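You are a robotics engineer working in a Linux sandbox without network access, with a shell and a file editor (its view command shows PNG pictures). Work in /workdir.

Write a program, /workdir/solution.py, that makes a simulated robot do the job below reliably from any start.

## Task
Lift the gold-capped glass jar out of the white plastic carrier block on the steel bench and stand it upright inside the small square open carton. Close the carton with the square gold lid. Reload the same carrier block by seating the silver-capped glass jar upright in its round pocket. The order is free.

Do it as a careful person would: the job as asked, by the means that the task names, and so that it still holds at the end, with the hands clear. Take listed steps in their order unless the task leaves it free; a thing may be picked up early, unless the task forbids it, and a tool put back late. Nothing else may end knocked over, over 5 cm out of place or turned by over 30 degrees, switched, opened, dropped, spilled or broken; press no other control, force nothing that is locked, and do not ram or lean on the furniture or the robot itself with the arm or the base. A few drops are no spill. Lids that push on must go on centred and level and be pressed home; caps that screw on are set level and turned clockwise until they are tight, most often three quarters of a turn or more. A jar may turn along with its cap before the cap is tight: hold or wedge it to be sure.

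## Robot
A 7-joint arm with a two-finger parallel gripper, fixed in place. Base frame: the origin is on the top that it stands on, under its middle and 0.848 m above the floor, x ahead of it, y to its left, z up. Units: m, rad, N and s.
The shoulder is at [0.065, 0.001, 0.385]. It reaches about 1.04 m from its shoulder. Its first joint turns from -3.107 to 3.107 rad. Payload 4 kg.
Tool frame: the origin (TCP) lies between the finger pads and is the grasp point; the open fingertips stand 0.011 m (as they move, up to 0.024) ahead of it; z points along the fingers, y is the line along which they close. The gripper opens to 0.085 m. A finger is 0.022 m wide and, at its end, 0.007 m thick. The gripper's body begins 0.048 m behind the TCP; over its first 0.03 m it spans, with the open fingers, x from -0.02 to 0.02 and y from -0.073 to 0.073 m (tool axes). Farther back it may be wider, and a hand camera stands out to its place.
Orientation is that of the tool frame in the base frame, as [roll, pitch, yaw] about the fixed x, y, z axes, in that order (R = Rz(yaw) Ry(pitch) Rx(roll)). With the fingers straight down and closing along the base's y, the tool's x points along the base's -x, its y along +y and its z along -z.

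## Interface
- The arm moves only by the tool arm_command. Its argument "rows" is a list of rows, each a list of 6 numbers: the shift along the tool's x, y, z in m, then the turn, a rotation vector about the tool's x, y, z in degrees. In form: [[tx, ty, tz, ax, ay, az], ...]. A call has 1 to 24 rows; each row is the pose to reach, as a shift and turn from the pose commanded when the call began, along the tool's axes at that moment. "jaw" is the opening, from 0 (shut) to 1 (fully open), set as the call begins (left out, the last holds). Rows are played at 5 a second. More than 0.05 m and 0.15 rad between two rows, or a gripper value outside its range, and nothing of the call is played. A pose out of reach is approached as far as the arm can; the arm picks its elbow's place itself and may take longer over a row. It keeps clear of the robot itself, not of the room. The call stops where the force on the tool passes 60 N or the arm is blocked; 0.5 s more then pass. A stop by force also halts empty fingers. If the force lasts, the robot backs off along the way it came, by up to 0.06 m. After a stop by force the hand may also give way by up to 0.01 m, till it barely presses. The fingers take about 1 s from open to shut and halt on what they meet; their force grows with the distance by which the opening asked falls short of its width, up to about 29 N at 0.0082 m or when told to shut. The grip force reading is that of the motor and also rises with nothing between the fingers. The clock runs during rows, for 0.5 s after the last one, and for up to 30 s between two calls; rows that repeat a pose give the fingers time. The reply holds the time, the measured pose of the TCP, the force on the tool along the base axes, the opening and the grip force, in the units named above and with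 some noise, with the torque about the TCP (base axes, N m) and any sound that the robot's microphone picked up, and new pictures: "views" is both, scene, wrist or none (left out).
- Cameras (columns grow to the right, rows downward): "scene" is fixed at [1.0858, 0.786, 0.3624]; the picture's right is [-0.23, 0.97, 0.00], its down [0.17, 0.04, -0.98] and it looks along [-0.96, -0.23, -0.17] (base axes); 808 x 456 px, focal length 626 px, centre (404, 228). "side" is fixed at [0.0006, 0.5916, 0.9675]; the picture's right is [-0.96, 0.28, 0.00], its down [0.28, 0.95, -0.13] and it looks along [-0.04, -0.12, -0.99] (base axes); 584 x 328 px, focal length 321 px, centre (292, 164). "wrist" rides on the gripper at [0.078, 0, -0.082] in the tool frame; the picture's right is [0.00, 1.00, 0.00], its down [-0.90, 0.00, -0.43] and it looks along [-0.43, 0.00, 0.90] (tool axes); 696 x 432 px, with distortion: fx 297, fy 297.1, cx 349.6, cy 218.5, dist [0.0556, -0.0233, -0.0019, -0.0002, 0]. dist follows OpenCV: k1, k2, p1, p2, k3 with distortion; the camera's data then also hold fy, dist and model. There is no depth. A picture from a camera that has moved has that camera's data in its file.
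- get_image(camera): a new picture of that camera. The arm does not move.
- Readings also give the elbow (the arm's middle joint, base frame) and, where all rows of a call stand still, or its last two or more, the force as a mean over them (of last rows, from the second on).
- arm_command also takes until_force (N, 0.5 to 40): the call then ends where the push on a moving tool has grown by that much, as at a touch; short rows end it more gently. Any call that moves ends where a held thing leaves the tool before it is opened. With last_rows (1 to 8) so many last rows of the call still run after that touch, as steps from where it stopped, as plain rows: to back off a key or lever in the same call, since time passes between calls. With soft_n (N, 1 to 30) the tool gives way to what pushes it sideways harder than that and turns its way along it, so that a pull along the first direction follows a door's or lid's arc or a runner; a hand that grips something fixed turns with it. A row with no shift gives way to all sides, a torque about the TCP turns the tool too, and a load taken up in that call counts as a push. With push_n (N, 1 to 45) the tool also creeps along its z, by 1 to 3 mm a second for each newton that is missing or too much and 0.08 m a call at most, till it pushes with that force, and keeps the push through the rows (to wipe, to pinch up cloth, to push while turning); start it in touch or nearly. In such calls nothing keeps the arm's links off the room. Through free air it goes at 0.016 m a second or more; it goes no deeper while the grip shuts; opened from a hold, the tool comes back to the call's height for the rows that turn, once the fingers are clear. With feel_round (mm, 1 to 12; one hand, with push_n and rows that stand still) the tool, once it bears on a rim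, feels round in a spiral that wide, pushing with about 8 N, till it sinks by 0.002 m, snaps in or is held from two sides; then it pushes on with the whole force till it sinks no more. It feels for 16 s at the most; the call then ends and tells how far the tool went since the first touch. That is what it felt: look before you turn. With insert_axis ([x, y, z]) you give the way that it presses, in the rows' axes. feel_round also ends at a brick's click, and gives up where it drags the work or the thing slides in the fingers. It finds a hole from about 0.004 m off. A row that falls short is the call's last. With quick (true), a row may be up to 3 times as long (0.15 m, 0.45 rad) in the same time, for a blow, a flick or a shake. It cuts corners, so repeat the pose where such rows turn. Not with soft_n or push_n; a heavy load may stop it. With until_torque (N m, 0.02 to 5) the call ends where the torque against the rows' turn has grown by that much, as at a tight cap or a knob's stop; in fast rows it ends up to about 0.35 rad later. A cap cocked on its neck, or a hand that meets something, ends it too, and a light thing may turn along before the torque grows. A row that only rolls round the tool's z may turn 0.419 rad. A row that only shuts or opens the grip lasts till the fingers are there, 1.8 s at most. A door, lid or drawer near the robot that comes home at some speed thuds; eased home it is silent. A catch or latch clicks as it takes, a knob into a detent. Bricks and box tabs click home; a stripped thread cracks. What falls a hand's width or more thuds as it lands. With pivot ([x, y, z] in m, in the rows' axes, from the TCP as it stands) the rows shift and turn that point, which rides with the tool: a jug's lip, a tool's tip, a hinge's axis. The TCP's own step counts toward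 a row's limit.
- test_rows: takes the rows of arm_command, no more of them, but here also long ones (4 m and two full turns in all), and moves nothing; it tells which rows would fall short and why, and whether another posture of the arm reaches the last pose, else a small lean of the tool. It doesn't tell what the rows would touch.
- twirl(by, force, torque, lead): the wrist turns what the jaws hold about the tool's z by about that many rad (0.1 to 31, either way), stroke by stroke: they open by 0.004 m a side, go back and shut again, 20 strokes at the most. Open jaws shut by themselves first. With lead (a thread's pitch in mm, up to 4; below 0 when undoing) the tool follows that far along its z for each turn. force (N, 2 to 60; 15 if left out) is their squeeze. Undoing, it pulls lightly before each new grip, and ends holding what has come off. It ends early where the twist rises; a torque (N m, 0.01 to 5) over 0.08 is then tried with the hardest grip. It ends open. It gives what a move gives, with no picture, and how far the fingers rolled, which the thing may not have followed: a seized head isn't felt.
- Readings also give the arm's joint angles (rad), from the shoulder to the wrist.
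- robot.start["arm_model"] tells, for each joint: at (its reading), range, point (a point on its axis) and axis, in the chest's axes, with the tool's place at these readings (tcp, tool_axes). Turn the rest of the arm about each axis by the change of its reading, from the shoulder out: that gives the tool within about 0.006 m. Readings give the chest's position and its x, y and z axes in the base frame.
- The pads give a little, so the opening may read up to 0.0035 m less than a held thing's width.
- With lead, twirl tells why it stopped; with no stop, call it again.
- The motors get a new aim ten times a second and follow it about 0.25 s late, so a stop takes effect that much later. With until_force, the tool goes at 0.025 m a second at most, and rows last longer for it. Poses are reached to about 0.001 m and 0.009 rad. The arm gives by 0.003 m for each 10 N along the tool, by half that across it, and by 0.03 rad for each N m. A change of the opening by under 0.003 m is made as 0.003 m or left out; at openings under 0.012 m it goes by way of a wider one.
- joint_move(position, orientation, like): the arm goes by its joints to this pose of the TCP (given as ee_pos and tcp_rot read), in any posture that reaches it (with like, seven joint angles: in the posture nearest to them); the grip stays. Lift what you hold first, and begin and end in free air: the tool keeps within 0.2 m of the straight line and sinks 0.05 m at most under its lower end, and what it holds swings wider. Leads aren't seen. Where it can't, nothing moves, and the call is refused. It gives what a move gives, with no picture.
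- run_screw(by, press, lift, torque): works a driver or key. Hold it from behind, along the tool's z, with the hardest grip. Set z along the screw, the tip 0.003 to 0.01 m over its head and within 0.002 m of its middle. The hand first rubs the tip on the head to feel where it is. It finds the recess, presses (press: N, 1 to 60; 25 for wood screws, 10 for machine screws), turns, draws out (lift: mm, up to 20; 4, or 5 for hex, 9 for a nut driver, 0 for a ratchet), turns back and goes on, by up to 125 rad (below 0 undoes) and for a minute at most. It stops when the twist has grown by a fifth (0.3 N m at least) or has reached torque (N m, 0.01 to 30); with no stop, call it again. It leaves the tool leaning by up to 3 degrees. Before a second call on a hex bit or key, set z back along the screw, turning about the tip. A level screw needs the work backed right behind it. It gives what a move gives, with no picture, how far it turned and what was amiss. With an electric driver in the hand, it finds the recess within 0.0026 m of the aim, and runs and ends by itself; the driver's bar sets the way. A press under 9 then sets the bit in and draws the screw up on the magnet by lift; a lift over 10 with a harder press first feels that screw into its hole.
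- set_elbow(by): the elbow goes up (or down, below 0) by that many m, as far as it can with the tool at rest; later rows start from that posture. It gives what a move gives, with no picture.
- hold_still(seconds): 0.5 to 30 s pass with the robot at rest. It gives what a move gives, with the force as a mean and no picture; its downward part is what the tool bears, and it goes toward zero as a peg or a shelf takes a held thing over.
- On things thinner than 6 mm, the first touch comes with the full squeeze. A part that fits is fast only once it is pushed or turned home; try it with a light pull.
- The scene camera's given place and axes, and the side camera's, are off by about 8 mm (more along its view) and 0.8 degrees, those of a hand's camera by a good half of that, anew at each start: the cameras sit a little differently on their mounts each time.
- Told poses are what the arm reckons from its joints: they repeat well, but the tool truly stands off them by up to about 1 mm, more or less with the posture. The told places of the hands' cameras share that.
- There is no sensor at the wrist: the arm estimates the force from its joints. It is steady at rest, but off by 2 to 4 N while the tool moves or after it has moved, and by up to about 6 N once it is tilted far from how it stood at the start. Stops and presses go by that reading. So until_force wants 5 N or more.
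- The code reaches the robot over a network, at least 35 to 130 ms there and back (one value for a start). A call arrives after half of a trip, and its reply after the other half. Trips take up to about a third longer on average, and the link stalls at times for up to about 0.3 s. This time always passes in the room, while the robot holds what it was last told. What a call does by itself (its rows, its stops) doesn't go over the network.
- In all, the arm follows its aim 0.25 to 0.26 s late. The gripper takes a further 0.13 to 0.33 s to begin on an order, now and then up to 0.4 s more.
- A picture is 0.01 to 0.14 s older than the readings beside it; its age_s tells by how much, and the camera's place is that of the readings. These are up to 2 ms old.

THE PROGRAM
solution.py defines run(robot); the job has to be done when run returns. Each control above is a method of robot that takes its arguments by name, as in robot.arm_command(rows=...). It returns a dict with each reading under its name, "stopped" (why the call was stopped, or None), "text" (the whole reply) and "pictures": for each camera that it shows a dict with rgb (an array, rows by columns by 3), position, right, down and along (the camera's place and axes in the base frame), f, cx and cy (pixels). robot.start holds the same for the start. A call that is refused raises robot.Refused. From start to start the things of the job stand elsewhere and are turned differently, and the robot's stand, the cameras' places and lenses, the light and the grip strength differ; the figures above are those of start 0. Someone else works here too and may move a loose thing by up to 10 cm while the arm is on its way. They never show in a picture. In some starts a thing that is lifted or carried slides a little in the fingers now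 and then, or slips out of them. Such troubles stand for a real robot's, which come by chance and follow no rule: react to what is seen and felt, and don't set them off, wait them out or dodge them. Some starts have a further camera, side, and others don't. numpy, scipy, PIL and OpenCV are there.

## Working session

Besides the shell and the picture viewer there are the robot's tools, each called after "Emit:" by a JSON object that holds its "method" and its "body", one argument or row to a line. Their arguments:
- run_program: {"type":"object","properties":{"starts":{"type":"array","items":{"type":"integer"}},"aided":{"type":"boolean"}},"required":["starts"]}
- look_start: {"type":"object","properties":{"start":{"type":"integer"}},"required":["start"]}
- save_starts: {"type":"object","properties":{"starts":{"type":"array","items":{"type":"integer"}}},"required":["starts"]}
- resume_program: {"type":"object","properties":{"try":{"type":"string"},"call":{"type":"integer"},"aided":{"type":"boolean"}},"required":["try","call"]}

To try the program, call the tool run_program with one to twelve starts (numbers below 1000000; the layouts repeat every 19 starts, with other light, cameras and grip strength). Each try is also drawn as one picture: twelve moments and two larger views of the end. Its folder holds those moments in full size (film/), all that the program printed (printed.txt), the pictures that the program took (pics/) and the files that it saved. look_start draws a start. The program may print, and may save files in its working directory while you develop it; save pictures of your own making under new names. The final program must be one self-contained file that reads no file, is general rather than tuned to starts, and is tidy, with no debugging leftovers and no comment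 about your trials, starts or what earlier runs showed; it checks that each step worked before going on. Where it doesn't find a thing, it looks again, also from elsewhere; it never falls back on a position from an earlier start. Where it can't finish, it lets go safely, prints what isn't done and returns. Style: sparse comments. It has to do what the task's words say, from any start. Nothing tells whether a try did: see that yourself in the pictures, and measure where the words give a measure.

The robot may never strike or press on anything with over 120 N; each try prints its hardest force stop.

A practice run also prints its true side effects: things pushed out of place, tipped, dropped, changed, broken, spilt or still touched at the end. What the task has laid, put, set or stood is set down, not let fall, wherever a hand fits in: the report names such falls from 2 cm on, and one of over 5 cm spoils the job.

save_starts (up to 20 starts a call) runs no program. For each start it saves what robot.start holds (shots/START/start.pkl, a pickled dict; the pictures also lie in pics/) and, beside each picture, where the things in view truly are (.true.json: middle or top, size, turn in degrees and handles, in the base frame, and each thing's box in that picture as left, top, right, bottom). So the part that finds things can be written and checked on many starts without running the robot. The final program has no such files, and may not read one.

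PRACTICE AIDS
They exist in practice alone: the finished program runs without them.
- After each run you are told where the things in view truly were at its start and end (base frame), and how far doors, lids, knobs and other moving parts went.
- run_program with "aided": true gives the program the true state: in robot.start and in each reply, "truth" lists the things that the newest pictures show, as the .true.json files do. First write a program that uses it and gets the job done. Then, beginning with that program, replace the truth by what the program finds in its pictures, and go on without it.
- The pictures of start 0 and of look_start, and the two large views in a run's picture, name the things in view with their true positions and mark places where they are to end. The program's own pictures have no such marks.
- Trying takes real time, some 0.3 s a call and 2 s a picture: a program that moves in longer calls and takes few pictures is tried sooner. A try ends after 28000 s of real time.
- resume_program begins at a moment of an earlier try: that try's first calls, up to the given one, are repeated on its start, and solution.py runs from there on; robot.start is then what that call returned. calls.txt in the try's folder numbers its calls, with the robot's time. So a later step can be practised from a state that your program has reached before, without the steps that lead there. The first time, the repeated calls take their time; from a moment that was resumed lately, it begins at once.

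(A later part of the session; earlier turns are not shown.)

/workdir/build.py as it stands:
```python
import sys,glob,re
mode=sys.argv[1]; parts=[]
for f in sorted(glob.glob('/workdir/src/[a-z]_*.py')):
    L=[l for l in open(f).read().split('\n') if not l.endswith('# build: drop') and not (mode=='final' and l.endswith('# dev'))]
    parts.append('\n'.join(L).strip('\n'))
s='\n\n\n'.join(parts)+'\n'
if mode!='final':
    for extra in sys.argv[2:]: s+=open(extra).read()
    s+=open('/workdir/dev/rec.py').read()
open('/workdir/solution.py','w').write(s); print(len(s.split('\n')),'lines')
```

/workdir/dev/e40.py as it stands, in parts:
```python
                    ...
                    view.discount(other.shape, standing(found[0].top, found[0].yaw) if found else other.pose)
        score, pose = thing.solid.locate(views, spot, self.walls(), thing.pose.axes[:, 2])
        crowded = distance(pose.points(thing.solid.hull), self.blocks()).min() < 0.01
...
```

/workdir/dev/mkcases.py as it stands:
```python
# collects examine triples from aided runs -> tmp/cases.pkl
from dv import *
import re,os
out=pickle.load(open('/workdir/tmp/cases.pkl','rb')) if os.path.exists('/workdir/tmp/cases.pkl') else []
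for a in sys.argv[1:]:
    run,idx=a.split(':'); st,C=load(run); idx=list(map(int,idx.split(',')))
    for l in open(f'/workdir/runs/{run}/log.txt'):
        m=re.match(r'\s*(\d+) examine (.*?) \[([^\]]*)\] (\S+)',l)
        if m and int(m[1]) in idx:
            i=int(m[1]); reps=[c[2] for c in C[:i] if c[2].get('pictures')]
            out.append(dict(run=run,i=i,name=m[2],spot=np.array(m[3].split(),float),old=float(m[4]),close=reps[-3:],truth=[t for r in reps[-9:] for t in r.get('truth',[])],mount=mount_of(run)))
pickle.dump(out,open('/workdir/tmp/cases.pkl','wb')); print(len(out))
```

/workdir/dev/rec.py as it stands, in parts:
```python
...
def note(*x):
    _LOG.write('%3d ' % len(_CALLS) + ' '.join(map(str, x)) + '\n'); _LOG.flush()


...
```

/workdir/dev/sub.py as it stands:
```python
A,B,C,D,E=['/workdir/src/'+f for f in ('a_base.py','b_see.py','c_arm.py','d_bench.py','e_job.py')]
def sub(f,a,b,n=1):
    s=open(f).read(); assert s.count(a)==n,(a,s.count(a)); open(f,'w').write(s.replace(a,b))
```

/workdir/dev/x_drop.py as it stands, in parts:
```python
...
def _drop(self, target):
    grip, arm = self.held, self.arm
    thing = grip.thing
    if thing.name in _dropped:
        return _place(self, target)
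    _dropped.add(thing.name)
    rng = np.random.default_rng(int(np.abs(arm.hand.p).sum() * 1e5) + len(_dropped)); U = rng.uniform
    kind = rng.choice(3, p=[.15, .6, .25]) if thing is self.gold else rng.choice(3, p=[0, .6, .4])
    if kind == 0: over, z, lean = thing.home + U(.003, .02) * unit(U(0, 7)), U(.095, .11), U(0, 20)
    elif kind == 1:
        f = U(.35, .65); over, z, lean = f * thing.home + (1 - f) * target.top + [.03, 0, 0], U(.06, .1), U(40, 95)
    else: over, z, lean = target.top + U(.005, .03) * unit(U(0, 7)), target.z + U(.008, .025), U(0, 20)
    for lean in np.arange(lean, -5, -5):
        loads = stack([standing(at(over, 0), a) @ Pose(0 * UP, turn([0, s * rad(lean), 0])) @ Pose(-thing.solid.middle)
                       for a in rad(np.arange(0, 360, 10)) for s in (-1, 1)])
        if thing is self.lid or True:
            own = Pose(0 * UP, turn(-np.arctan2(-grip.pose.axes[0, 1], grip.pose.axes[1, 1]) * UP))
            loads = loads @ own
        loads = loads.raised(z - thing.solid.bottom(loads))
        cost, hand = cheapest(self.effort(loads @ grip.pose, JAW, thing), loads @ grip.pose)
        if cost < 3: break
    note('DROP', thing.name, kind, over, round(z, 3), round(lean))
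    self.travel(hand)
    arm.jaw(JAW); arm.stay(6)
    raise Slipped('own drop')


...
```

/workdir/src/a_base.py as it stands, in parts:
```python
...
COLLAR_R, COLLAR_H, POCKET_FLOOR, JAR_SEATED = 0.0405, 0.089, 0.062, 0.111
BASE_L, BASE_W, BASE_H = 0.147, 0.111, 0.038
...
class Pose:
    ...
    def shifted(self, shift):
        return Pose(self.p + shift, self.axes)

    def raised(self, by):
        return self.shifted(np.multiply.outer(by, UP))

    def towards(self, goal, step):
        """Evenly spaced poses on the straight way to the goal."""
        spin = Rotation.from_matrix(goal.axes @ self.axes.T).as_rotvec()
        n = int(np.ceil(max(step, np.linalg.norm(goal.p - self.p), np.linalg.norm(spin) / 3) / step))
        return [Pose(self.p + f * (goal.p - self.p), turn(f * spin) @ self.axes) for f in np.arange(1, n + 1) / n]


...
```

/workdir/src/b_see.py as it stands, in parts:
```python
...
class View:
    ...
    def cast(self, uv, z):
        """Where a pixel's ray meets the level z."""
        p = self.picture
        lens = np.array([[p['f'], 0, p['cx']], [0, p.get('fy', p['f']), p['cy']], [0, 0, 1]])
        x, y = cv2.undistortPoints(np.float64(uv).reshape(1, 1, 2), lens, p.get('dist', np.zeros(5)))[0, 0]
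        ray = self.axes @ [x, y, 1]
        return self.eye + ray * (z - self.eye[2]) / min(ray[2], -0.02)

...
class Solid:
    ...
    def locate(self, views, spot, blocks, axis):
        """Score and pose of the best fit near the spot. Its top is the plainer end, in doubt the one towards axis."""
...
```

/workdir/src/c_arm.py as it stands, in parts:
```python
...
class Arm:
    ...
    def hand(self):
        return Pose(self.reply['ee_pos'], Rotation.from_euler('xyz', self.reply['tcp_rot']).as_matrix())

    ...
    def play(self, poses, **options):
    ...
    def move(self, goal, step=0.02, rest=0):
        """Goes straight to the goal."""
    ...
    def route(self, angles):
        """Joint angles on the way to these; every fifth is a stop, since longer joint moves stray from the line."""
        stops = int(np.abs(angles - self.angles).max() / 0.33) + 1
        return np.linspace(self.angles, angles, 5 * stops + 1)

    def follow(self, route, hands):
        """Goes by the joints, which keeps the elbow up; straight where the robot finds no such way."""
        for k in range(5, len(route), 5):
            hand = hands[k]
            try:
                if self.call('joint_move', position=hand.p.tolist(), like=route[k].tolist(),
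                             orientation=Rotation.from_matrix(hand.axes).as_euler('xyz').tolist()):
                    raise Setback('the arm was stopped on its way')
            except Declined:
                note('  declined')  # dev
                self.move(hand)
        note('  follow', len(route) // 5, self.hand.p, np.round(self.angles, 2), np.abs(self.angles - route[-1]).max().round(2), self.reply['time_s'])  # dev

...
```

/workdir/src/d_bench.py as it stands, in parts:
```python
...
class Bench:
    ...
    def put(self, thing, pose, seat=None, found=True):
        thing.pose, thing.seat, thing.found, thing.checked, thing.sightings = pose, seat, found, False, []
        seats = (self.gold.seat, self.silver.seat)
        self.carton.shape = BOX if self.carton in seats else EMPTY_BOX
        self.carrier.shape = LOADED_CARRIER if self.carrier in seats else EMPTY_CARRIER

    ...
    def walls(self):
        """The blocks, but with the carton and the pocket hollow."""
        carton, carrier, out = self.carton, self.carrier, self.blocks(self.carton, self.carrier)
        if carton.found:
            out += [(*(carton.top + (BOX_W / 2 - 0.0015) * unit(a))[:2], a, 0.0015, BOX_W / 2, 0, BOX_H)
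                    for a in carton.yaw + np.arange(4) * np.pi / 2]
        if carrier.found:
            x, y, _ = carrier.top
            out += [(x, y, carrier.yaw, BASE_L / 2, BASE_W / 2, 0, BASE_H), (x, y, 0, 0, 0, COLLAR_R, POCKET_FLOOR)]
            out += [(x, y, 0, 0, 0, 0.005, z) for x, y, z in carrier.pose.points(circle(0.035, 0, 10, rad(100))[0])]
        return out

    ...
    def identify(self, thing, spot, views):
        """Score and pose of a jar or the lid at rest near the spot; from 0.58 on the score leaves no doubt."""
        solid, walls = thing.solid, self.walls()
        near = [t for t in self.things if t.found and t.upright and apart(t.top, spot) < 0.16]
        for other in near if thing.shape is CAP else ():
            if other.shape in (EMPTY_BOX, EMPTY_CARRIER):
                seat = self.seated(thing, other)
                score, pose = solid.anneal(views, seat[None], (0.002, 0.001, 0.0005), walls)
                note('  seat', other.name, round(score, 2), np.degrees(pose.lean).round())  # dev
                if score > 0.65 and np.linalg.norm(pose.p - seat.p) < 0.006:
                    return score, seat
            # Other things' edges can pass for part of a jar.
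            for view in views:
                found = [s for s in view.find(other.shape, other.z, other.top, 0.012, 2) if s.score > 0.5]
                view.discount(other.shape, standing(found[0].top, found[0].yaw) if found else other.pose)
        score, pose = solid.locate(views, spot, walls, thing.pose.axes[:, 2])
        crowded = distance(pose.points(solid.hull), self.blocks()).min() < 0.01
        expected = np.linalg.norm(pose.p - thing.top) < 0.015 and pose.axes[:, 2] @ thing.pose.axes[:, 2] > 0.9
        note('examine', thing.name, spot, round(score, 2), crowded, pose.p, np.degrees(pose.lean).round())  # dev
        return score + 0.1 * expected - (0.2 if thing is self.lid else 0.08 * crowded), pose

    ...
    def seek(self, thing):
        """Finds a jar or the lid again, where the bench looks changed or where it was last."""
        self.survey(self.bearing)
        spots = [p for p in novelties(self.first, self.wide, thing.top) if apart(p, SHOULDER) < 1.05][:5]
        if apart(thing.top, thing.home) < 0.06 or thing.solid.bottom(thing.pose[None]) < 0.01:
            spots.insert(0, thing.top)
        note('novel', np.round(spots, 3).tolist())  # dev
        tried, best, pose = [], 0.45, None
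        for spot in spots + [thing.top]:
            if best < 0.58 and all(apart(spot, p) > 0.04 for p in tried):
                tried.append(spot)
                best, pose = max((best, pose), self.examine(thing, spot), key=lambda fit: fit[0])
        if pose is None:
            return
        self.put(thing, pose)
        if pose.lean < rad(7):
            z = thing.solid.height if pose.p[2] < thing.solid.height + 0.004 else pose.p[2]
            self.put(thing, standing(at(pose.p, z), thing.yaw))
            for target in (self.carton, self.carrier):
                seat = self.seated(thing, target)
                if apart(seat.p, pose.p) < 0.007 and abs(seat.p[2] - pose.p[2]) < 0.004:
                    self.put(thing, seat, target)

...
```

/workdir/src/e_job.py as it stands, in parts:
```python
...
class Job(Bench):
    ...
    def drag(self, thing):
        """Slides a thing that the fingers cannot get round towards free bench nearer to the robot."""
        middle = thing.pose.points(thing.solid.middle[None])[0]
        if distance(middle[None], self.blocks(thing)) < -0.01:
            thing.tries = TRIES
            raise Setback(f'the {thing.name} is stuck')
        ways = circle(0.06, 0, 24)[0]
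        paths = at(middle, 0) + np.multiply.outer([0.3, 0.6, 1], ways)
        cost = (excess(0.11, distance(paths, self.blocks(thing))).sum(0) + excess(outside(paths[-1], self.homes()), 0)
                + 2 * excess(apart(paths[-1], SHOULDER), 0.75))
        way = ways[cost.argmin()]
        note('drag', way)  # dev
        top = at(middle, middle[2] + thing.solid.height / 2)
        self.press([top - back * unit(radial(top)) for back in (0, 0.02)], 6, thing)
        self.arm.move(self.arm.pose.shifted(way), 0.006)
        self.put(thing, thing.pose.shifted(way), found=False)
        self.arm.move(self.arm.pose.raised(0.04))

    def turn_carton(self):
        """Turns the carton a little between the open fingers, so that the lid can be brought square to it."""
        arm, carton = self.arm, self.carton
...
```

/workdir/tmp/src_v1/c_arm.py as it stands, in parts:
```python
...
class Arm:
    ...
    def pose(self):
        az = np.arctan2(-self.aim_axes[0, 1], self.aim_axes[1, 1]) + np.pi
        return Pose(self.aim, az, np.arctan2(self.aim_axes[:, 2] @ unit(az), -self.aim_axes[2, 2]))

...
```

Emit:
{"method": "run_program", "body": {
  "starts": [215,209,211,220],
  "aided": true
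}}

```text
start 215: the program ran to its end; ended at 959 s after 543 calls; force stops 0; side effects: none; picture: runs/033_start215/film.png
truly, at the start (base frame, m): gold-capped cream jar middle [0.025, 0.5, 0.083], turned -90.0 degrees; gift box top [0.07, 0.79, 0.003], turned -176.0 degrees; carton lid middle [0.23, 0.881, 0.008], turned -133.0 degrees; jar carton middle [0.07, 0.79, 0.027], turned -176.0 degrees; silver-capped cream jar middle [0.21, 0.54, 0.021], turned -90.0 degrees; puck top [0.025, 0.5, 0.062], turned -90.0 degrees; jar cap middle [0.025, 0.5, 0.1], turned -90.0 degrees; jar puck middle [0.025, 0.5, 0.044], turned -90.0 degrees; jar cap middle [0.21, 0.54, 0.038], turned -90.0 degrees; check scale tare button middle [0.179, 0.29, 0.019], slid to -0.0 (shut 0.0, open 0.002); packing drawer middle [0.052, 0.52, -0.11], slid to 0.0 (shut 0.0, open 0.34); outfeed start button middle [0.205, 0.18, 0.068], slid to -0.0 (shut 0.0, open 0.003); check scale middle [0.265, 0.345, 0.009], turned -90.0 degrees
truly, at the end (base frame, m): gift box top [0.12, 0.792, 0.003], turned -180.0 degrees; carton lid middle [0.12, 0.792, 0.05], turned -90.0 degrees; jar carton middle [0.12, 0.792, 0.027], turned -180.0 degrees; puck top [0.024, 0.5, 0.062], turned -90.0 degrees; jar cap middle [0.118, 0.793, 0.042], turned -170.0 degrees; jar cap middle [0.023, 0.5, 0.1], turned -12.0 degrees; inner plug middle [0.364, 0.736, 0.007], turned -90.0 degrees; inner plug middle [0.364, 0.672, 0.007], turned -90.0 degrees; jar puck middle [0.024, 0.5, 0.044], turned -90.0 degrees; packing tray middle [0.4, 0.885, 0.015], turned 0.0 degrees; inner plug middle [0.364, 0.607, 0.007], turned -90.0 degrees; jar cap middle [0.435, 0.736, 0.015], turned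 -90.0 degrees; closure tray middle [0.4, 0.64, 0.006], turned -90.0 degrees; jar cap middle [0.435, 0.672, 0.015], turned -90.0 degrees; inner plug middle [0.364, 0.543, 0.007], turned -90.0 degrees; jar cap middle [0.435, 0.607, 0.015], turned -90.0 degrees
truly, parts that move: check scale tare button slides from 0 (shut) to 2 (open) mm: -0 at the start, -0 to -0 on the way, -0 at the end; packing drawer slides from 0 (shut) to 340 (open) mm: 0 at the start, 0 to 0 on the way, 0 at the end; outfeed start button slides from 0 (shut) to 3 (open) mm: -0 at the start, -0 to -0 on the way, -0 at the end; press lever turns from 0 (shut) to 90 (open) degrees: -0 at the start, -0 to -0 on the way, -0 at the end; press ram slides from 0 (shut) to 56 (open) mm: -0 at the start, -0 to -0 on the way, -0 at the end; capper button slides from 0 (shut) to 3 (open) mm: -0 at the start, -0 to -0 on the way, -0 at the end; counter reset button slides from 0 (shut) to 3 (open) mm: -0 at the start, -0 to -0 on the way, -0 at the end; clamp wing nut turns from 0 (shut) to 180 (open) degrees: 0 at the start, 0 to 0 on the way, 0 at the end

start 209: the program ran to its end; ended at 883 s after 489 calls; force stops 0; side effects: none; picture: runs/033_start209/film.png
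truly, at the start (base frame, m): gold-capped cream jar middle [0.025, 0.5, 0.083], turned -90.0 degrees; gift box top [0.016, 0.744, 0.003], turned -5.0 degrees; carton lid middle [0.164, 0.729, 0.008], turned -97.0 degrees; jar carton middle [0.016, 0.744, 0.027], turned -5.0 degrees; silver-capped cream jar middle [0.21, 0.54, 0.021], turned -90.0 degrees; puck top [0.025, 0.5, 0.062], turned -90.0 degrees; jar cap middle [0.025, 0.5, 0.1], turned -90.0 degrees; jar puck middle [0.025, 0.5, 0.044], turned -90.0 degrees
truly, at the end (base frame, m): gift box top [0.021, 0.74, 0.003], turned -4.0 degrees; carton lid middle [0.021, 0.74, 0.05], turned -94.0 degrees; jar carton middle [0.021, 0.74, 0.027], turned -4.0 degrees; silver-capped cream jar middle [0.026, 0.503, 0.083], turned -6.0 degrees; puck top [0.026, 0.503, 0.062], turned -92.0 degrees; jar cap middle [0.021, 0.74, 0.042], turned -58.0 degrees; jar cap middle [0.026, 0.503, 0.1], turned -6.0 degrees; jar puck middle [0.026, 0.503, 0.044], turned -92.0 degrees; inner plug middle [0.364, 0.736, 0.007], turned -90.0 degrees; packing drawer middle [0.052, 0.52, -0.11], slid to 0.0 (shut 0.0, open 0.34); inner plug middle [0.364, 0.672, 0.007], turned -90.0 degrees; inner plug middle [0.364, 0.607, 0.007], turned -90.0 degrees
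truly, parts that move: press lever turns from 0 (shut) to 90 (open) degrees: -0 at the start, -0 to -0 on the way, -0 at the end; press ram slides from 0 (shut) to 56 (open) mm: -0 at the start, -0 to -0 on the way, -0 at the end; packing drawer slides from 0 (shut) to 340 (open) mm: 0 at the start, 0 to 0 on the way, 0 at the end; check scale tare button slides from 0 (shut) to 2 (open) mm: -0 at the start, -0 to -0 on the way, -0 at the end; outfeed start button slides from 0 (shut) to 3 (open) mm: -0 at the start, -0 to -0 on the way, -0 at the end; capper button slides from 0 (shut) to 3 (open) mm: -0 at the start, -0 to -0 on the way, -0 at the end; outfeed stop button slides from 0 (shut) to 3 (open) mm: -0 at the start, -0 to -0 on the way, -0 at the end; counter reset button slides from 0 (shut) to 3 (open) mm: -0 at the start, -0 to -0 on the way, -0 at the end

start 211: the program ran to its end; ended at 1262 s after 705 calls; force stops 0; side effects: none; picture: runs/033_start211/film.png
truly, at the start (base frame, m): gold-capped cream jar middle [0.025, 0.5, 0.083], turned -90.0 degrees; gift box top [0.044, 0.722, 0.003], turned -170.0 degrees; carton lid middle [0.185, 0.755, 0.008], turned 39.0 degrees; jar carton middle [0.044, 0.722, 0.027], turned -170.0 degrees; silver-capped cream jar middle [0.21, 0.54, 0.021], turned -90.0 degrees; puck top [0.025, 0.5, 0.062], turned -90.0 degrees; press lever middle [0.455, 0.322, 0.302], turned to -0.0 degrees (shut 0.0, open 90.0); press ram middle [0.46, 0.36, 0.185], slid to -0.0 (shut 0.0, open 0.056); jar cap middle [0.025, 0.5, 0.1], turned -90.0 degrees; outfeed start button middle [0.205, 0.18, 0.068], slid to -0.0 (shut 0.0, open 0.003); check scale tare button middle [0.179, 0.29, 0.019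], slid to -0.0 (shut 0.0, open 0.002); check scale middle [0.265, 0.345, 0.009], turned -90.0 degrees; capper button middle [0.29, 0.185, 0.068], slid to -0.0 (shut 0.0, open 0.003); jar cap middle [0.21, 0.54, 0.038], turned -90.0 degrees; outfeed stop button middle [0.205, 0.12, 0.068], slid to -0.0 (shut 0.0, open 0.003); counter reset button middle [0.29, 0.125, 0.068], slid to -0.0 (shut 0.0, open 0.003)
truly, at the end (base frame, m): gift box top [0.039, 0.723, 0.003], turned -171.0 degrees; carton lid middle [0.039, 0.724, 0.05], turned 9.0 degrees; jar carton middle [0.039, 0.723, 0.027], turned -171.0 degrees; silver-capped cream jar middle [0.024, 0.5, 0.083], turned -30.0 degrees; puck top [0.024, 0.5, 0.062], turned -90.0 degrees; jar cap middle [0.038, 0.724, 0.042], turned -15.0 degrees; jar cap middle [0.024, 0.5, 0.1], turned -30.0 degrees; jar puck middle [0.024, 0.5, 0.044], turned -90.0 degrees; inner plug middle [0.364, 0.736, 0.007], turned -90.0 degrees; inner plug middle [0.364, 0.672, 0.007], turned -90.0 degrees; packing drawer middle [0.052, 0.52, -0.11], slid to 0.0 (shut 0.0, open 0.34); inner plug middle [0.364, 0.607, 0.007], turned -90.0 degrees; inner plug middle [0.364, 0.543, 0.007], turned -90.0 degrees; closure tray middle [0.4, 0.64, 0.006], turned -90.0 degrees
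truly, parts that move: press lever turns from 0 (shut) to 90 (open) degrees: -0 at the start, -0 to -0 on the way, -0 at the end; press ram slides from 0 (shut) to 56 (open) mm: -0 at the start, -0 to -0 on the way, -0 at the end; outfeed start button slides from 0 (shut) to 3 (open) mm: -0 at the start, -0 to -0 on the way, -0 at the end; check scale tare button slides from 0 (shut) to 2 (open) mm: -0 at the start, -0 to -0 on the way, -0 at the end; capper button slides from 0 (shut) to 3 (open) mm: -0 at the start, -0 to -0 on the way, -0 at the end; outfeed stop button slides from 0 (shut) to 3 (open) mm: -0 at the start, -0 to -0 on the way, -0 at the end; counter reset button slides from 0 (shut) to 3 (open) mm: -0 at the start, -0 to -0 on the way, -0 at the end; packing drawer slides from 0 (shut) to 340 (open) mm: 0 at the start, 0 to 0 on the way, 0 at the end

start 220: the program ran to its end; ended at 985 s after 529 calls; force stops 0; side effects: none; picture: runs/033_start220/film.png
truly, at the start (base frame, m): gold-capped cream jar middle [0.025, 0.5, 0.083], turned -90.0 degrees; gift box top [0.09, 0.765, 0.003], turned 16.0 degrees; carton lid middle [0.249, 0.698, 0.008], turned 18.0 degrees; jar carton middle [0.09, 0.765, 0.027], turned 16.0 degrees; silver-capped cream jar middle [0.21, 0.54, 0.021], turned -90.0 degrees; puck top [0.025, 0.5, 0.062], turned -90.0 degrees; jar cap middle [0.025, 0.5, 0.1], turned -90.0 degrees; jar puck middle [0.025, 0.5, 0.044], turned -90.0 degrees; jar cap middle [0.21, 0.54, 0.038], turned -90.0 degrees; check scale tare button middle [0.179, 0.29, 0.019], slid to -0.0 (shut 0.0, open 0.002); check scale middle [0.265, 0.345, 0.009], turned -90.0 degrees; outfeed start button middle [0.205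, 0.18, 0.068], slid to -0.0 (shut 0.0, open 0.003); press lever middle [0.455, 0.322, 0.302], turned to -0.0 degrees (shut 0.0, open 90.0); packing drawer middle [0.052, 0.52, -0.11], slid to 0.0 (shut 0.0, open 0.34); press ram middle [0.46, 0.36, 0.185], slid to -0.0 (shut 0.0, open 0.056); capper button middle [0.29, 0.185, 0.068], slid to -0.0 (shut 0.0, open 0.003)
truly, at the end (base frame, m): gift box top [0.09, 0.766, 0.003], turned 16.0 degrees; carton lid middle [0.09, 0.765, 0.05], turned 105.0 degrees; jar carton middle [0.09, 0.766, 0.027], turned 16.0 degrees; silver-capped cream jar middle [0.026, 0.504, 0.083], turned -29.0 degrees; puck top [0.026, 0.504, 0.062], turned -89.0 degrees; jar cap middle [0.089, 0.767, 0.042], turned -175.0 degrees; jar cap middle [0.026, 0.504, 0.1], turned -29.0 degrees; jar puck middle [0.026, 0.504, 0.044], turned -89.0 degrees; inner plug middle [0.364, 0.736, 0.007], turned -90.0 degrees; inner plug middle [0.364, 0.672, 0.007], turned -90.0 degrees; inner plug middle [0.364, 0.607, 0.007], turned -90.0 degrees; packing tray middle [0.4, 0.885, 0.015], turned 0.0 degrees; closure tray middle [0.4, 0.64, 0.006], turned -90.0 degrees; jar cap middle [0.435, 0.736, 0.015], turned -90.0 degrees; jar cap middle [0.435, 0.672, 0.015], turned -90.0 degrees; inner plug middle [0.364, 0.543, 0.007], turned -90.0 degrees
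truly, parts that move: check scale tare button slides from 0 (shut) to 2 (open) mm: -0 at the start, -0 to -0 on the way, -0 at the end; outfeed start button slides from 0 (shut) to 3 (open) mm: -0 at the start, -0 to -0 on the way, -0 at the end; press lever turns from 0 (shut) to 90 (open) degrees: -0 at the start, -0 to -0 on the way, -0 at the end; packing drawer slides from 0 (shut) to 340 (open) mm: 0 at the start, 0 to 0 on the way, 0 at the end; press ram slides from 0 (shut) to 56 (open) mm: -0 at the start, -0 to -0 on the way, -0 at the end; capper button slides from 0 (shut) to 3 (open) mm: -0 at the start, -0 to -0 on the way, -0 at the end; outfeed stop button slides from 0 (shut) to 3 (open) mm: -0 at the start, -0 to -0 on the way, -0 at the end; counter reset button slides from 0 (shut) to 3 (open) mm: -0 at the start, -0 to -0 on the way, -0 at the end
```

```bash
cd /workdir; for s in 215 209 211 220; do echo "== $s"; cat runs/033_start$s/printed.txt; grep -E "DROP|SETBACK|examine|right|rest|there|drag|confirm|seat |declined" runs/033_start$s/log.txt | cut -c1-125; done; grep -E "spot carton" runs/033_start215/log.txt | cut -c1-110 | head -12; head -5 runs/033_start215/log.txt | cut -c1-150
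```

```text
== 215
 67 DROP gold-capped jar 1 [0.086  0.6007 0.0767] 0.078 82
 76 SETBACK own drop
126   seat carrier block 0.26 7.0
126 examine gold-capped jar [0.0651 0.6238 0.03  ] 0.68 False [0.0683 0.626  0.0472] 0.0
154 confirm gold-capped jar True 0.0024
168 DROP silver-capped jar 2 [0.0086 0.502  0.089 ] 0.108 7
173 SETBACK own drop
213   declined
216   seat carrier block 0.32 11.0
216 examine silver-capped jar [0.0167 0.4909 0.03  ] 0.56 True [0.0389 0.5057 0.1169] 33.0
239 examine silver-capped jar [0.1407 0.7829 0.03  ] 0.35 True [0.1922 0.8335 0.0473] 71.0
240 right silver-capped jar 1.34 [0.0395 0.5038 0.1239] [-0.3482 -0.0162 -0.9373] [ 0.6783 -0.6945 -0.24  ] [-0.0044  0.     
244   there 0.7
248 rest 0.23 [0.0645 0.6557 0.049 ] 0.0
304 examine silver-capped jar [0.0645 0.6557 0.049 ] 0.68 False [0.0651 0.655  0.0471] 0.0
335   declined
336 SETBACK the arm was stopped on its way
343 confirm silver-capped jar True -0.0007
344 drag [ 0.0078 -0.0595  0.    ]
357 SETBACK the arm did not get there
359 drag [ 0.0078 -0.0595  0.    ]
369 SETBACK the arm did not get there
371 drag [ 0.0078 -0.0595  0.    ]
418 examine lid [0.2342 0.8184 0.016 ] 0.85 False [0.2629 0.765  0.0165] 2.0
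436 DROP lid 1 [0.211  0.8415 0.032 ] 0.073 46
445 SETBACK own drop
490 examine lid [0.2099 0.8356 0.1118] 0.9 False [0.2173 0.8777 0.0176] 2.0
540 confirm lid True 0.0006
== 209
  1   declined
  2   declined
  3   declined
 68 DROP gold-capped jar 2 [0.0192 0.7368 0.054 ] 0.071 6
 75 SETBACK own drop
120   seat carton 0.25 3.0
120 examine gold-capped jar [0.016  0.7438 0.03  ] 0.55 True [0.0215 0.7572 0.0777] 41.0
144   seat carrier block 0.44 9.0
144 examine gold-capped jar [0.     0.4878 0.03  ] 0.45 True [0.0278 0.5016 0.0602] 163.0
145 right gold-capped jar 4.08 [0.022  0.7448 0.0858] [-0.055   0.3226 -0.9449] [ 0.9984  0.0095 -0.0549] [-0.0146  0.     -0
151   there 0.65
155 rest 3.48 [0.101  0.6567 0.049 ] 0.0
214   seat carton 0.32 10.0
214 examine gold-capped jar [0.101  0.6567 0.049 ] 0.73 False [0.1001 0.6591 0.0491] 5.0
240 confirm gold-capped jar True 0.0038
253 DROP silver-capped jar 1 [0.1427 0.5223 0.0698] 0.079 58
263 SETBACK own drop
315   seat carrier block 0.25 8.0
315 examine silver-capped jar [0.1518 0.5103 0.03  ] 0.76 False [0.1612 0.4964 0.0494] 5.0
365 confirm silver-capped jar True -0.001
385 DROP lid 1 [0.1156 0.7392 0.0363] 0.075 59
395 SETBACK own drop
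441 examine lid [0.1161 0.7325 0.1153] 0.89 False [0.15   0.7688 0.0175] 3.0
485 confirm lid True 0.0005
== 211
 71 DROP gold-capped jar 2 [0.0361 0.7167 0.054 ] 0.067 0
 79 SETBACK own drop
125   seat carton 0.26 6.0
125 examine gold-capped jar [0.0401 0.7168 0.03  ] 0.54 True [0.0566 0.7217 0.0762] 42.0
151   declined
154   seat carrier block 0.4 7.0
154 examine gold-capped jar [0.0281 0.4808 0.03  ] 0.49 True [0.0202 0.5064 0.0639] 144.0
155 right gold-capped jar 2.75 [0.0537 0.7189 0.0847] [-0.24    0.1172 -0.9637] [ 0.3324 -0.9227 -0.1951] [-0.0084  0.      0
162   there 0.65
166 rest 1.12 [0.1468 0.6179 0.049 ] 0.0
223   seat carton 0.26 9.0
223 examine gold-capped jar [0.1468 0.6179 0.049 ] 0.83 False [0.1452 0.6188 0.0485] 1.0
235 SETBACK it slipped out of the fingers
283   seat carton 0.27 6.0
283 examine gold-capped jar [0.1447 0.6185 0.03  ] 0.85 False [0.1507 0.6176 0.0478] 1.0
312 confirm gold-capped jar True 0.003
326 DROP silver-capped jar 1 [0.1395 0.5182 0.0705] 0.072 69
336 SETBACK own drop
385   declined
388   seat carrier block 0.41 7.0
388 examine silver-capped jar [0.0253 0.4777 0.03  ] 0.49 True [0.0194 0.5072 0.0644] 142.0
415 examine silver-capped jar [0.1213 0.6377 0.03  ] 0.62 False [0.1202 0.6515 0.0282] 88.0
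416 right silver-capped jar 1.9 [0.1265 0.6275 0.0351] [-0.086   0.0203 -0.9961] [ 0.9695  0.2321 -0.079 ] [-0.0079  0.     -
420   there 0.55
424 rest 1.81 [0.1818 0.5129 0.028 ] 90.0
476   seat carrier block 0.23 9.0
476 examine silver-capped jar [0.1818 0.5129 0.028 ] 0.69 False [0.1829 0.5124 0.0281] 88.0
477 right silver-capped jar 0.6 [0.1833 0.4916 0.0343] [-0.0035 -0.4702 -0.8825] [ 0.9998  0.0155 -0.0123] [-0.0068  0.     -
483   there 0.71
487 rest 0.43 [0.2168 0.6179 0.049 ] 0.0
546 examine silver-capped jar [0.2168 0.6179 0.049 ] 0.83 False [0.2166 0.6196 0.0481] 2.0
580 confirm silver-capped jar True -0.0009
600 DROP lid 1 [0.1295 0.7357 0.0381] 0.08 53
607 SETBACK own drop
652 examine lid [0.1353 0.7323 0.1203] 0.88 True [0.1214 0.7779 0.0172] 1.0
702 confirm lid True 0.0008
== 220
 68 DROP gold-capped jar 1 [0.0907 0.6487 0.0694] 0.092 63
 77 SETBACK own drop
124   seat carton 0.18 14.0
124 examine gold-capped jar [0.1122 0.6527 0.03  ] 0.78 False [0.1131 0.6564 0.048 ] 2.0
154 confirm gold-capped jar True 0.0024
167 DROP silver-capped jar 1 [0.1371 0.5182 0.0711] 0.087 50
177 SETBACK own drop
228 examine silver-capped jar [0.2112 0.5476 0.03  ] 0.55 False [0.2146 0.5635 0.0278] 88.0
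252   seat carrier block 0.37 2.0
252 examine silver-capped jar [-0.0048  0.4796  0.03  ] 0.45 True [0.0294 0.5003 0.0602] 164.0
281   seat carrier block 0.3 6.0
281 examine silver-capped jar [0.1312 0.5116 0.1405] 0.35 False [0.1991 0.557  0.0215] 158.0
282 right silver-capped jar 1.53 [0.2125 0.5619 0.0423] [-0.4213 -0.1957 -0.8855] [ 0.4661 -0.8844 -0.0264] [-0.0146  0.     
289   there 0.6
293 rest 0.44 [0.1343 0.6508 0.049 ] 0.0
352 examine silver-capped jar [0.1343 0.6508 0.049 ] 0.79 False [0.1338 0.6523 0.0484] 2.0
405 confirm silver-capped jar True -0.0009
424 DROP lid 1 [0.1984 0.7321 0.0353] 0.062 57
432 SETBACK own drop
483 examine lid [0.2    0.7357 0.03  ] 0.9 False [0.2305 0.7143 0.0179] 1.0
528 confirm lid True 0.001
 40 spot carton 0.012 []
 40 spot carton 0.13 [([0.117, 0.7912], 0.93, 1.0, -2.1), ([0.1175, 0.8559], 0.29, 0.77, 0.0)]
140 spot carton 0.012 [([0.1194, 0.791], 0.95, 1.0, 0.2)]
154 spot carton 0.012 [([0.1178, 0.7911], 0.98, 1.0, -1.3)]
239 spot carton 0.04 [([0.1178, 0.7905], 0.98, 1.0, -1.8)]
418 spot carton 0.04 [([0.1183, 0.7913], 0.98, 1.0, -0.1)]
490 spot carton 0.04 [([0.1183, 0.7905], 0.98, 0.91, -0.5)]
514 spot carton 0.012 [([0.1186, 0.7911], 0.94, 1.0, -1.3)]
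516 spot carton 0.13 [([0.2205, 0.8707], 0.2, 1.0, -0.1), ([0.2205, 0.8581], 0.18, 1.0, -0.0)]
520 spot carton 0.13 [([0.2131, 0.8638], 0.2, 1.0, 0.2), ([0.2134, 0.8528], 0.2, 1.0, -0.0)]
  1   STOP stopped in row 3: the arm was blocked (arm near the robot's body); the commanded pose is now the measured one [-0.0644  0.4554  0.3061] [-0
  1   play [-0.0631  0.4548  0.47  ] [  -1.3    0.6 -163.9] [-0.3, 0.2, 1.3] 0.0852 0.0 
  8   follow 7 [0.0307 0.4938 0.4701] [ 0.97  0.28 -1.06  1.6   0.65  1.11 -0.97] 0.04 14.6
 15   follow 6 [0.2299 0.5283 0.4699] [ 1.03  0.29 -0.1   1.42 -0.29  1.04  0.71] 0.03 25.6
 20   follow 4 [0.1007 0.6543 0.4693] [ 1.58  0.5   0.02  1.11  0.12  1.07 -0.29] 0.02 32.9
```

```bash
cd /workdir; sed -n '/^333 /,/^376 /p' runs/033_start215/log.txt | cut -c1-175 | grep -v "jaw\|spot" | head -50; head -8 runs/033_start209/log.txt | cut -c1-150; grep -n "plan" runs/033_start215/log.txt | cut -c1-120
```

```text
334 travel False [0. 0.] 0.0
335   declined
336   STOP stopped in row 3: the arm was blocked (arm near the robot's body); the commanded pose is now the measured one [0.0268 0.4359 0.2014] [-0.8, 0.9, 1.1] 
336   play [0.0279 0.4215 0.2105] [-1.123  14.4041 -9.0532] [-0.8, 0.9, 1.1] 0.0852 0.1 
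336 SETBACK the arm was stopped on its way
337   play [0.0268 0.4359 0.2314] [-0.1  0.7  0.1] [-0.2, 1.1, -0.1] 0.0852 0.0 
338 travel False [0. 0.] 0.0
341   follow 3 [0.0477 0.4261 0.2108] [ 1.43  0.43 -0.12  2.12 -0.12  0.36  0.48] 0.01 631.1
342   play [0.0478 0.4257 0.2105] [-0.376  -0.5623  0.3468] [-1.2, 1.1, 0.5] 0.0852 0.1 
343 confirm silver-capped jar True -0.0007
344 plan lid inf inf [ 0.  0. -1.]
344 drag [ 0.0078 -0.0595  0.    ]
345 travel False [0.   0.04] 0.0
350   follow 5 [0.2218 0.8514 0.097 ] [ 1.39  1.32  0.03  0.71 -0.04  0.5   0.02] 0.07 645.0
351   play [0.2214 0.8514 0.0571] [0.2128 0.0519 0.5672] [-0.5, 0.7, 1.5] 0.0 25.2 
353   play [0.2214 0.8514 0.0361] [-0.6872  1.3519  4.4672] [-1.3, 0.5, 5.1] 0.0 20.7 
353 pressed 0.0161 [-1.3, 0.5, 5.1]
354   play [0.2292 0.792  0.0361] [-2.4188  2.2386  4.6672] [-2.5, 2.4, 4.1] 0.0 24.5 
355   play [0.2292 0.792  0.0361] [0.7812 2.2386 4.0672] [-2.3, 2.3, 8.0] 0.0 24.8 
356   play [0.2292 0.792  0.0361] [0.0812 1.2386 3.9672] [-2.5, 2.5, 10.7] 0.0 24.9 
357   play [0.2292 0.792  0.0361] [0.7812 1.8386 3.7672] [-2.6, 3.4, 13.1] 0.0 24.5 
357 SETBACK the arm did not get there
358   play [0.23   0.7938 0.0699] [  0.6  -5.8 -14.2] [0.0, 0.5, 0.5] 0.0 24.8 
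359 plan lid inf inf [ 0.  0. -1.]
359 drag [ 0.0078 -0.0595  0.    ]
360 travel True [0. 0.] 0.0
361   play [0.2214 0.8514 0.0571] [-0.4872 -1.1481 -2.5328] [-0.4, 0.4, -0.5] 0.0 24.6 
363   STOP stopped in row 6: the force on the tool changed by as much as was asked; the commanded pose now lies on the ro [0.221  0.8507 0.0405] [0.3, -0.7, 1.9] 
363   play [0.2214 0.8514 0.0361] [-0.3872 -0.7481  4.3672] [0.3, -0.7, 1.9] 0.0 20.3 
365   play [0.2214 0.8514 0.0361] [0.6128 0.8519 4.2672] [-1.4, -0.5, 4.5] 0.0 20.9 
365 pressed 0.0158 [-1.4, -0.5, 4.5]
366   play [0.2292 0.792  0.0361] [0.3812 2.2386 4.3672] [-0.9, 2.5, 3.8] 0.0 20.8 
367   play [0.2292 0.792  0.0361] [0.1812 2.1386 4.1672] [-1.4, 2.1, 7.6] 0.0 21.3 
368   play [0.2292 0.792  0.0361] [0.1812 1.8386 4.1672] [-1.3, 4.6, 10.1] 0.0 21.0 
369   play [0.2292 0.792  0.0361] [0.3812 1.9386 4.0672] [-0.5, 5.1, 12.5] 0.0 21.5 
369 SETBACK the arm did not get there
370   play [0.2296 0.7939 0.0702] [ -0.4  -7.1 -15.2] [-0.9, 0.3, -0.4] 0.0 25.7 
371 plan lid inf inf [ 0.  0. -1.]
371 drag [ 0.0078 -0.0595  0.    ]
372 travel True [0. 0.] 0.0
373   play [0.2214 0.8514 0.0571] [-0.1872 -0.3481 -1.3328] [-0.4, 0.7, 0.4] 0.0 19.1 
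375   play [0.2214 0.8514 0.0361] [-0.1872 -0.0481 -0.0328] [-0.6, 0.6, 0.2] 0.0 19.0 
375 pressed 0.0115 [-0.6, 0.6, 0.2]
376   play [0.2292 0.792  0.0361] [-0.1188 -0.4614 -0.6328] [-0.4, 0.6, 0.6] 0.0 18.9 
  1   play [-0.2825  0.3633  0.47  ] [ 0.4 -0.6  0.6] [0.9, 1.2, 2.9] 0.0852 0.1 
  1   declined
  2   play [-0.2311  0.4084  0.4733] [ 0.3501  0.3152 -0.4192] [0.3, -0.4, 1.5] 0.0852 0.1 
  2   declined
  3   play [-0.1751  0.4444  0.4751] [-0.1406  0.6717  0.2412] [-0.6, 1.1, 1.3] 0.0852 0.1 
  3   declined
  4   play [-0.1151  0.4707  0.4755] [-0.3177  0.2852 -0.191 ] [1.1, 0.8, 2.3] 0.0852 0.0 
  6   follow 5 [0.01   0.4917 0.4704] [ 0.93  0.33 -1.21  1.6   0.72  1.14 -1.02] 0.05 13.1
30: 55 plan gold-capped jar 0.11 0.11 [-0.0012  0.342  -0.9397]
72:127 plan gold-capped jar 0.1 0.11 [-0.001   0.342  -0.9397]
110:155 plan silver-capped jar 0.0 0.0 [ 0.  0. -1.]
201:305 plan silver-capped jar 0.0 0.0 [ 0.  0. -1.]
249:344 plan lid inf inf [ 0.  0. -1.]
264:359 plan lid inf inf [ 0.  0. -1.]
280:371 plan lid inf inf [ 0.  0. -1.]
307:419 plan lid 0.28 0.13 [ 0.3069  0.2906 -0.9063]
351:491 plan lid 2.09 0.21 [ 0.1078  0.6337 -0.766 ]
```

```bash
cd /workdir/dev; cat > e45.py <<'E'
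from sub import *
sub(D,'''        """The blocks, but with the carton and the pocket hollow."""''','''        """The blocks, but with the carton and the pocket's mouth hollow."""''')
sub(D,'''            out += [(x, y, carrier.yaw, BASE_L / 2, BASE_W / 2, 0, BASE_H), (x, y, 0, 0, 0, COLLAR_R, POCKET_FLOOR)]
''','''            out += [(x, y, carrier.yaw, BASE_L / 2, BASE_W / 2, 0, BASE_H), (x, y, 0, 0, 0, COLLAR_R, COLLAR_H - 0.016)]
''')
sub(D,'''(0.002, 0.001, 0.0005), walls)''','''(0.002, 0.001, 0.0005), [])''')
sub(D,'''        solid, walls = thing.solid, self.walls()
''','''        solid = thing.solid
''')
sub(D,'solid.locate(views, spot, walls, thing','solid.locate(views, spot, self.walls(), thing')
sub(D,'0.08 * crowded','0.05 * crowded')
sub(E,'''        self.arm.move(self.arm.pose.shifted(way), 0.006)
        self.put(thing, thing.pose.shifted(way), found=False)
        self.arm.move(self.arm.pose.raised(0.04))
''','''        self.put(thing, thing.pose.shifted(way), found=False)
        start = self.arm.hand.raised(-0.003)
        self.arm.play(start.towards(start.shifted(way), 0.006))
        self.arm.move(self.arm.hand.raised(0.04))
''')
sub(C,'''            except Declined:
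                note('  declined')  # dev
''','''            except Declined:
                note('  declined', __import__('sys').exc_info()[1], hand.p, route[k].round(2))  # dev
''')
E
python3 e45.py
export OMP_NUM_THREADS=1; python3 mkcases.py 033_start215:216 033_start209:120,144 033_start211:125,154,388 033_start220:228; (python3 t18.py 0 > ../tmp/o0 2>&1 & python3 t18.py 1 > ../tmp/o1 2>&1; wait); sort -n ../tmp/o0 ../tmp/o1 | sed 's/np.float64//g'
```

```text
25
0 209 117 gold old 0.79 new 0.77 [(0.77)] err 18 lean 0/0 [0.025 0.5   0.111]
1 209 221 silv old 0.4 new 0.3 [(0.25)] err 91 lean 71/87 [0.1123 0.5051 0.0479]
2 209 245 silv old 0.54 new 0.54 [] err 20 lean 86/87 [0.1659 0.607  0.0296]
3 209 269 silv old 0.72 new 0.33 [(0.44)] err 180 lean 154/87 [0.018  0.5041 0.0726]
4 209 1547 silv old 0.69 new 0.32 [(0.44)] err 177 lean 158/87 [0.0227 0.5061 0.0718]
5 209 1600 silv old 0.48 new 0.51 [] err 171 lean 88/87 [0.2545 0.4373 0.0275]
6 209 1623 silv old 0.63 new 0.25 [] err 201 lean 73/87 [0.009  0.7006 0.0397]
7 211 122 gold old 0.84 new 0.84 [(0.84)] err 18 lean 0/0 [0.08  0.784 0.052]
8 211 190 silv old 0.68 new 0.69 [] err 17 lean 88/87 [0.1399 0.6075 0.0282]
9 211 253 silv old 0.61 new 0.65 [] err 17 lean 89/88 [0.1209 0.6856 0.0285]
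10 211 319 silv old 0.54 new 0.57 [(0.24)] err 16 lean 89/88 [0.0125 0.6447 0.0285]
11 211 347 silv old 0.71 new 0.35 [(0.4)] err 131 lean 178/88 [0.0266 0.4989 0.0702]
12 211 422 silv old 0.74 new 0.39 [(0.43)] err 130 lean 161/88 [0.0194 0.5022 0.0715]
13 211 1146 lid old 0.28 new 0.02 [] err 120 lean 138/180 [0.085  0.7816 0.0497]
14 211 1222 silv old 0.7 new 0.33 [(0.39)] err 130 lean 162/88 [0.0264 0.5036 0.0713]
15 220 123 gold old 0.77 new 0.77 [(0.18), (0.28)] err 17 lean 1/0 [0.0692 0.6269 0.0485]
16 220 221 silv old 0.66 new 0.67 [(0.28)] err 17 lean 175/180 [0.2299 0.5871 0.0003]
17 220 544 lid old 0.9 new 0.7 [] err 1 lean 90/90 [0.1991 0.5208 0.039 ]
18 215 216 silv old 0.56 new 0.51 [(0.42)] err 16 lean 33/35 [0.0385 0.5057 0.1165]
19 209 120 gold old 0.55 new 0.49 [(0.27)] err 19 lean 41/42 [0.0213 0.7571 0.0779]
20 209 144 gold old 0.45 new 0.33 [(0.46)] err 234 lean 158/42 [0.0226 0.5067 0.072 ]
21 211 125 gold old 0.54 new 0.48 [(0.28)] err 17 lean 42/43 [0.0561 0.7217 0.0768]
22 211 154 gold old 0.49 new 0.35 [(0.41)] err 221 lean 164/43 [0.0217 0.5033 0.071 ]
23 211 388 silv old 0.49 new 0.36 [(0.41)] err 172 lean 179/87 [0.0224 0.499  0.07  ]
24 220 228 silv old 0.55 new 0.55 [] err 16 lean 88/87 [0.2147 0.5633 0.0276]
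```

```bash
cd /workdir; sed -i 's/tried, best, pose = \[\], 0.45, None/tried, best, pose = [], 0.43, None/' src/d_bench.py
sed -e 's/if thing.name in _dropped:/if thing.name in _dropped or thing is not self.lid:/' -e 's/else rng.choice(3, p=\[0, .6, .4\])/else rng.choice(3, p=[0, .6, .4])/' -e 's/U(.06, .1), U(40, 95)/U(.06, .1), U(85, 100)/' -e 's/U(.005, .03) \* unit/U(.02, .045) * unit/' -e 's/if cost < 3/if cost < 6/' dev/x_drop.py > dev/x_droplid.py; python3 build.py dev dev/x_droplid.py
```

```text
1648 lines
```

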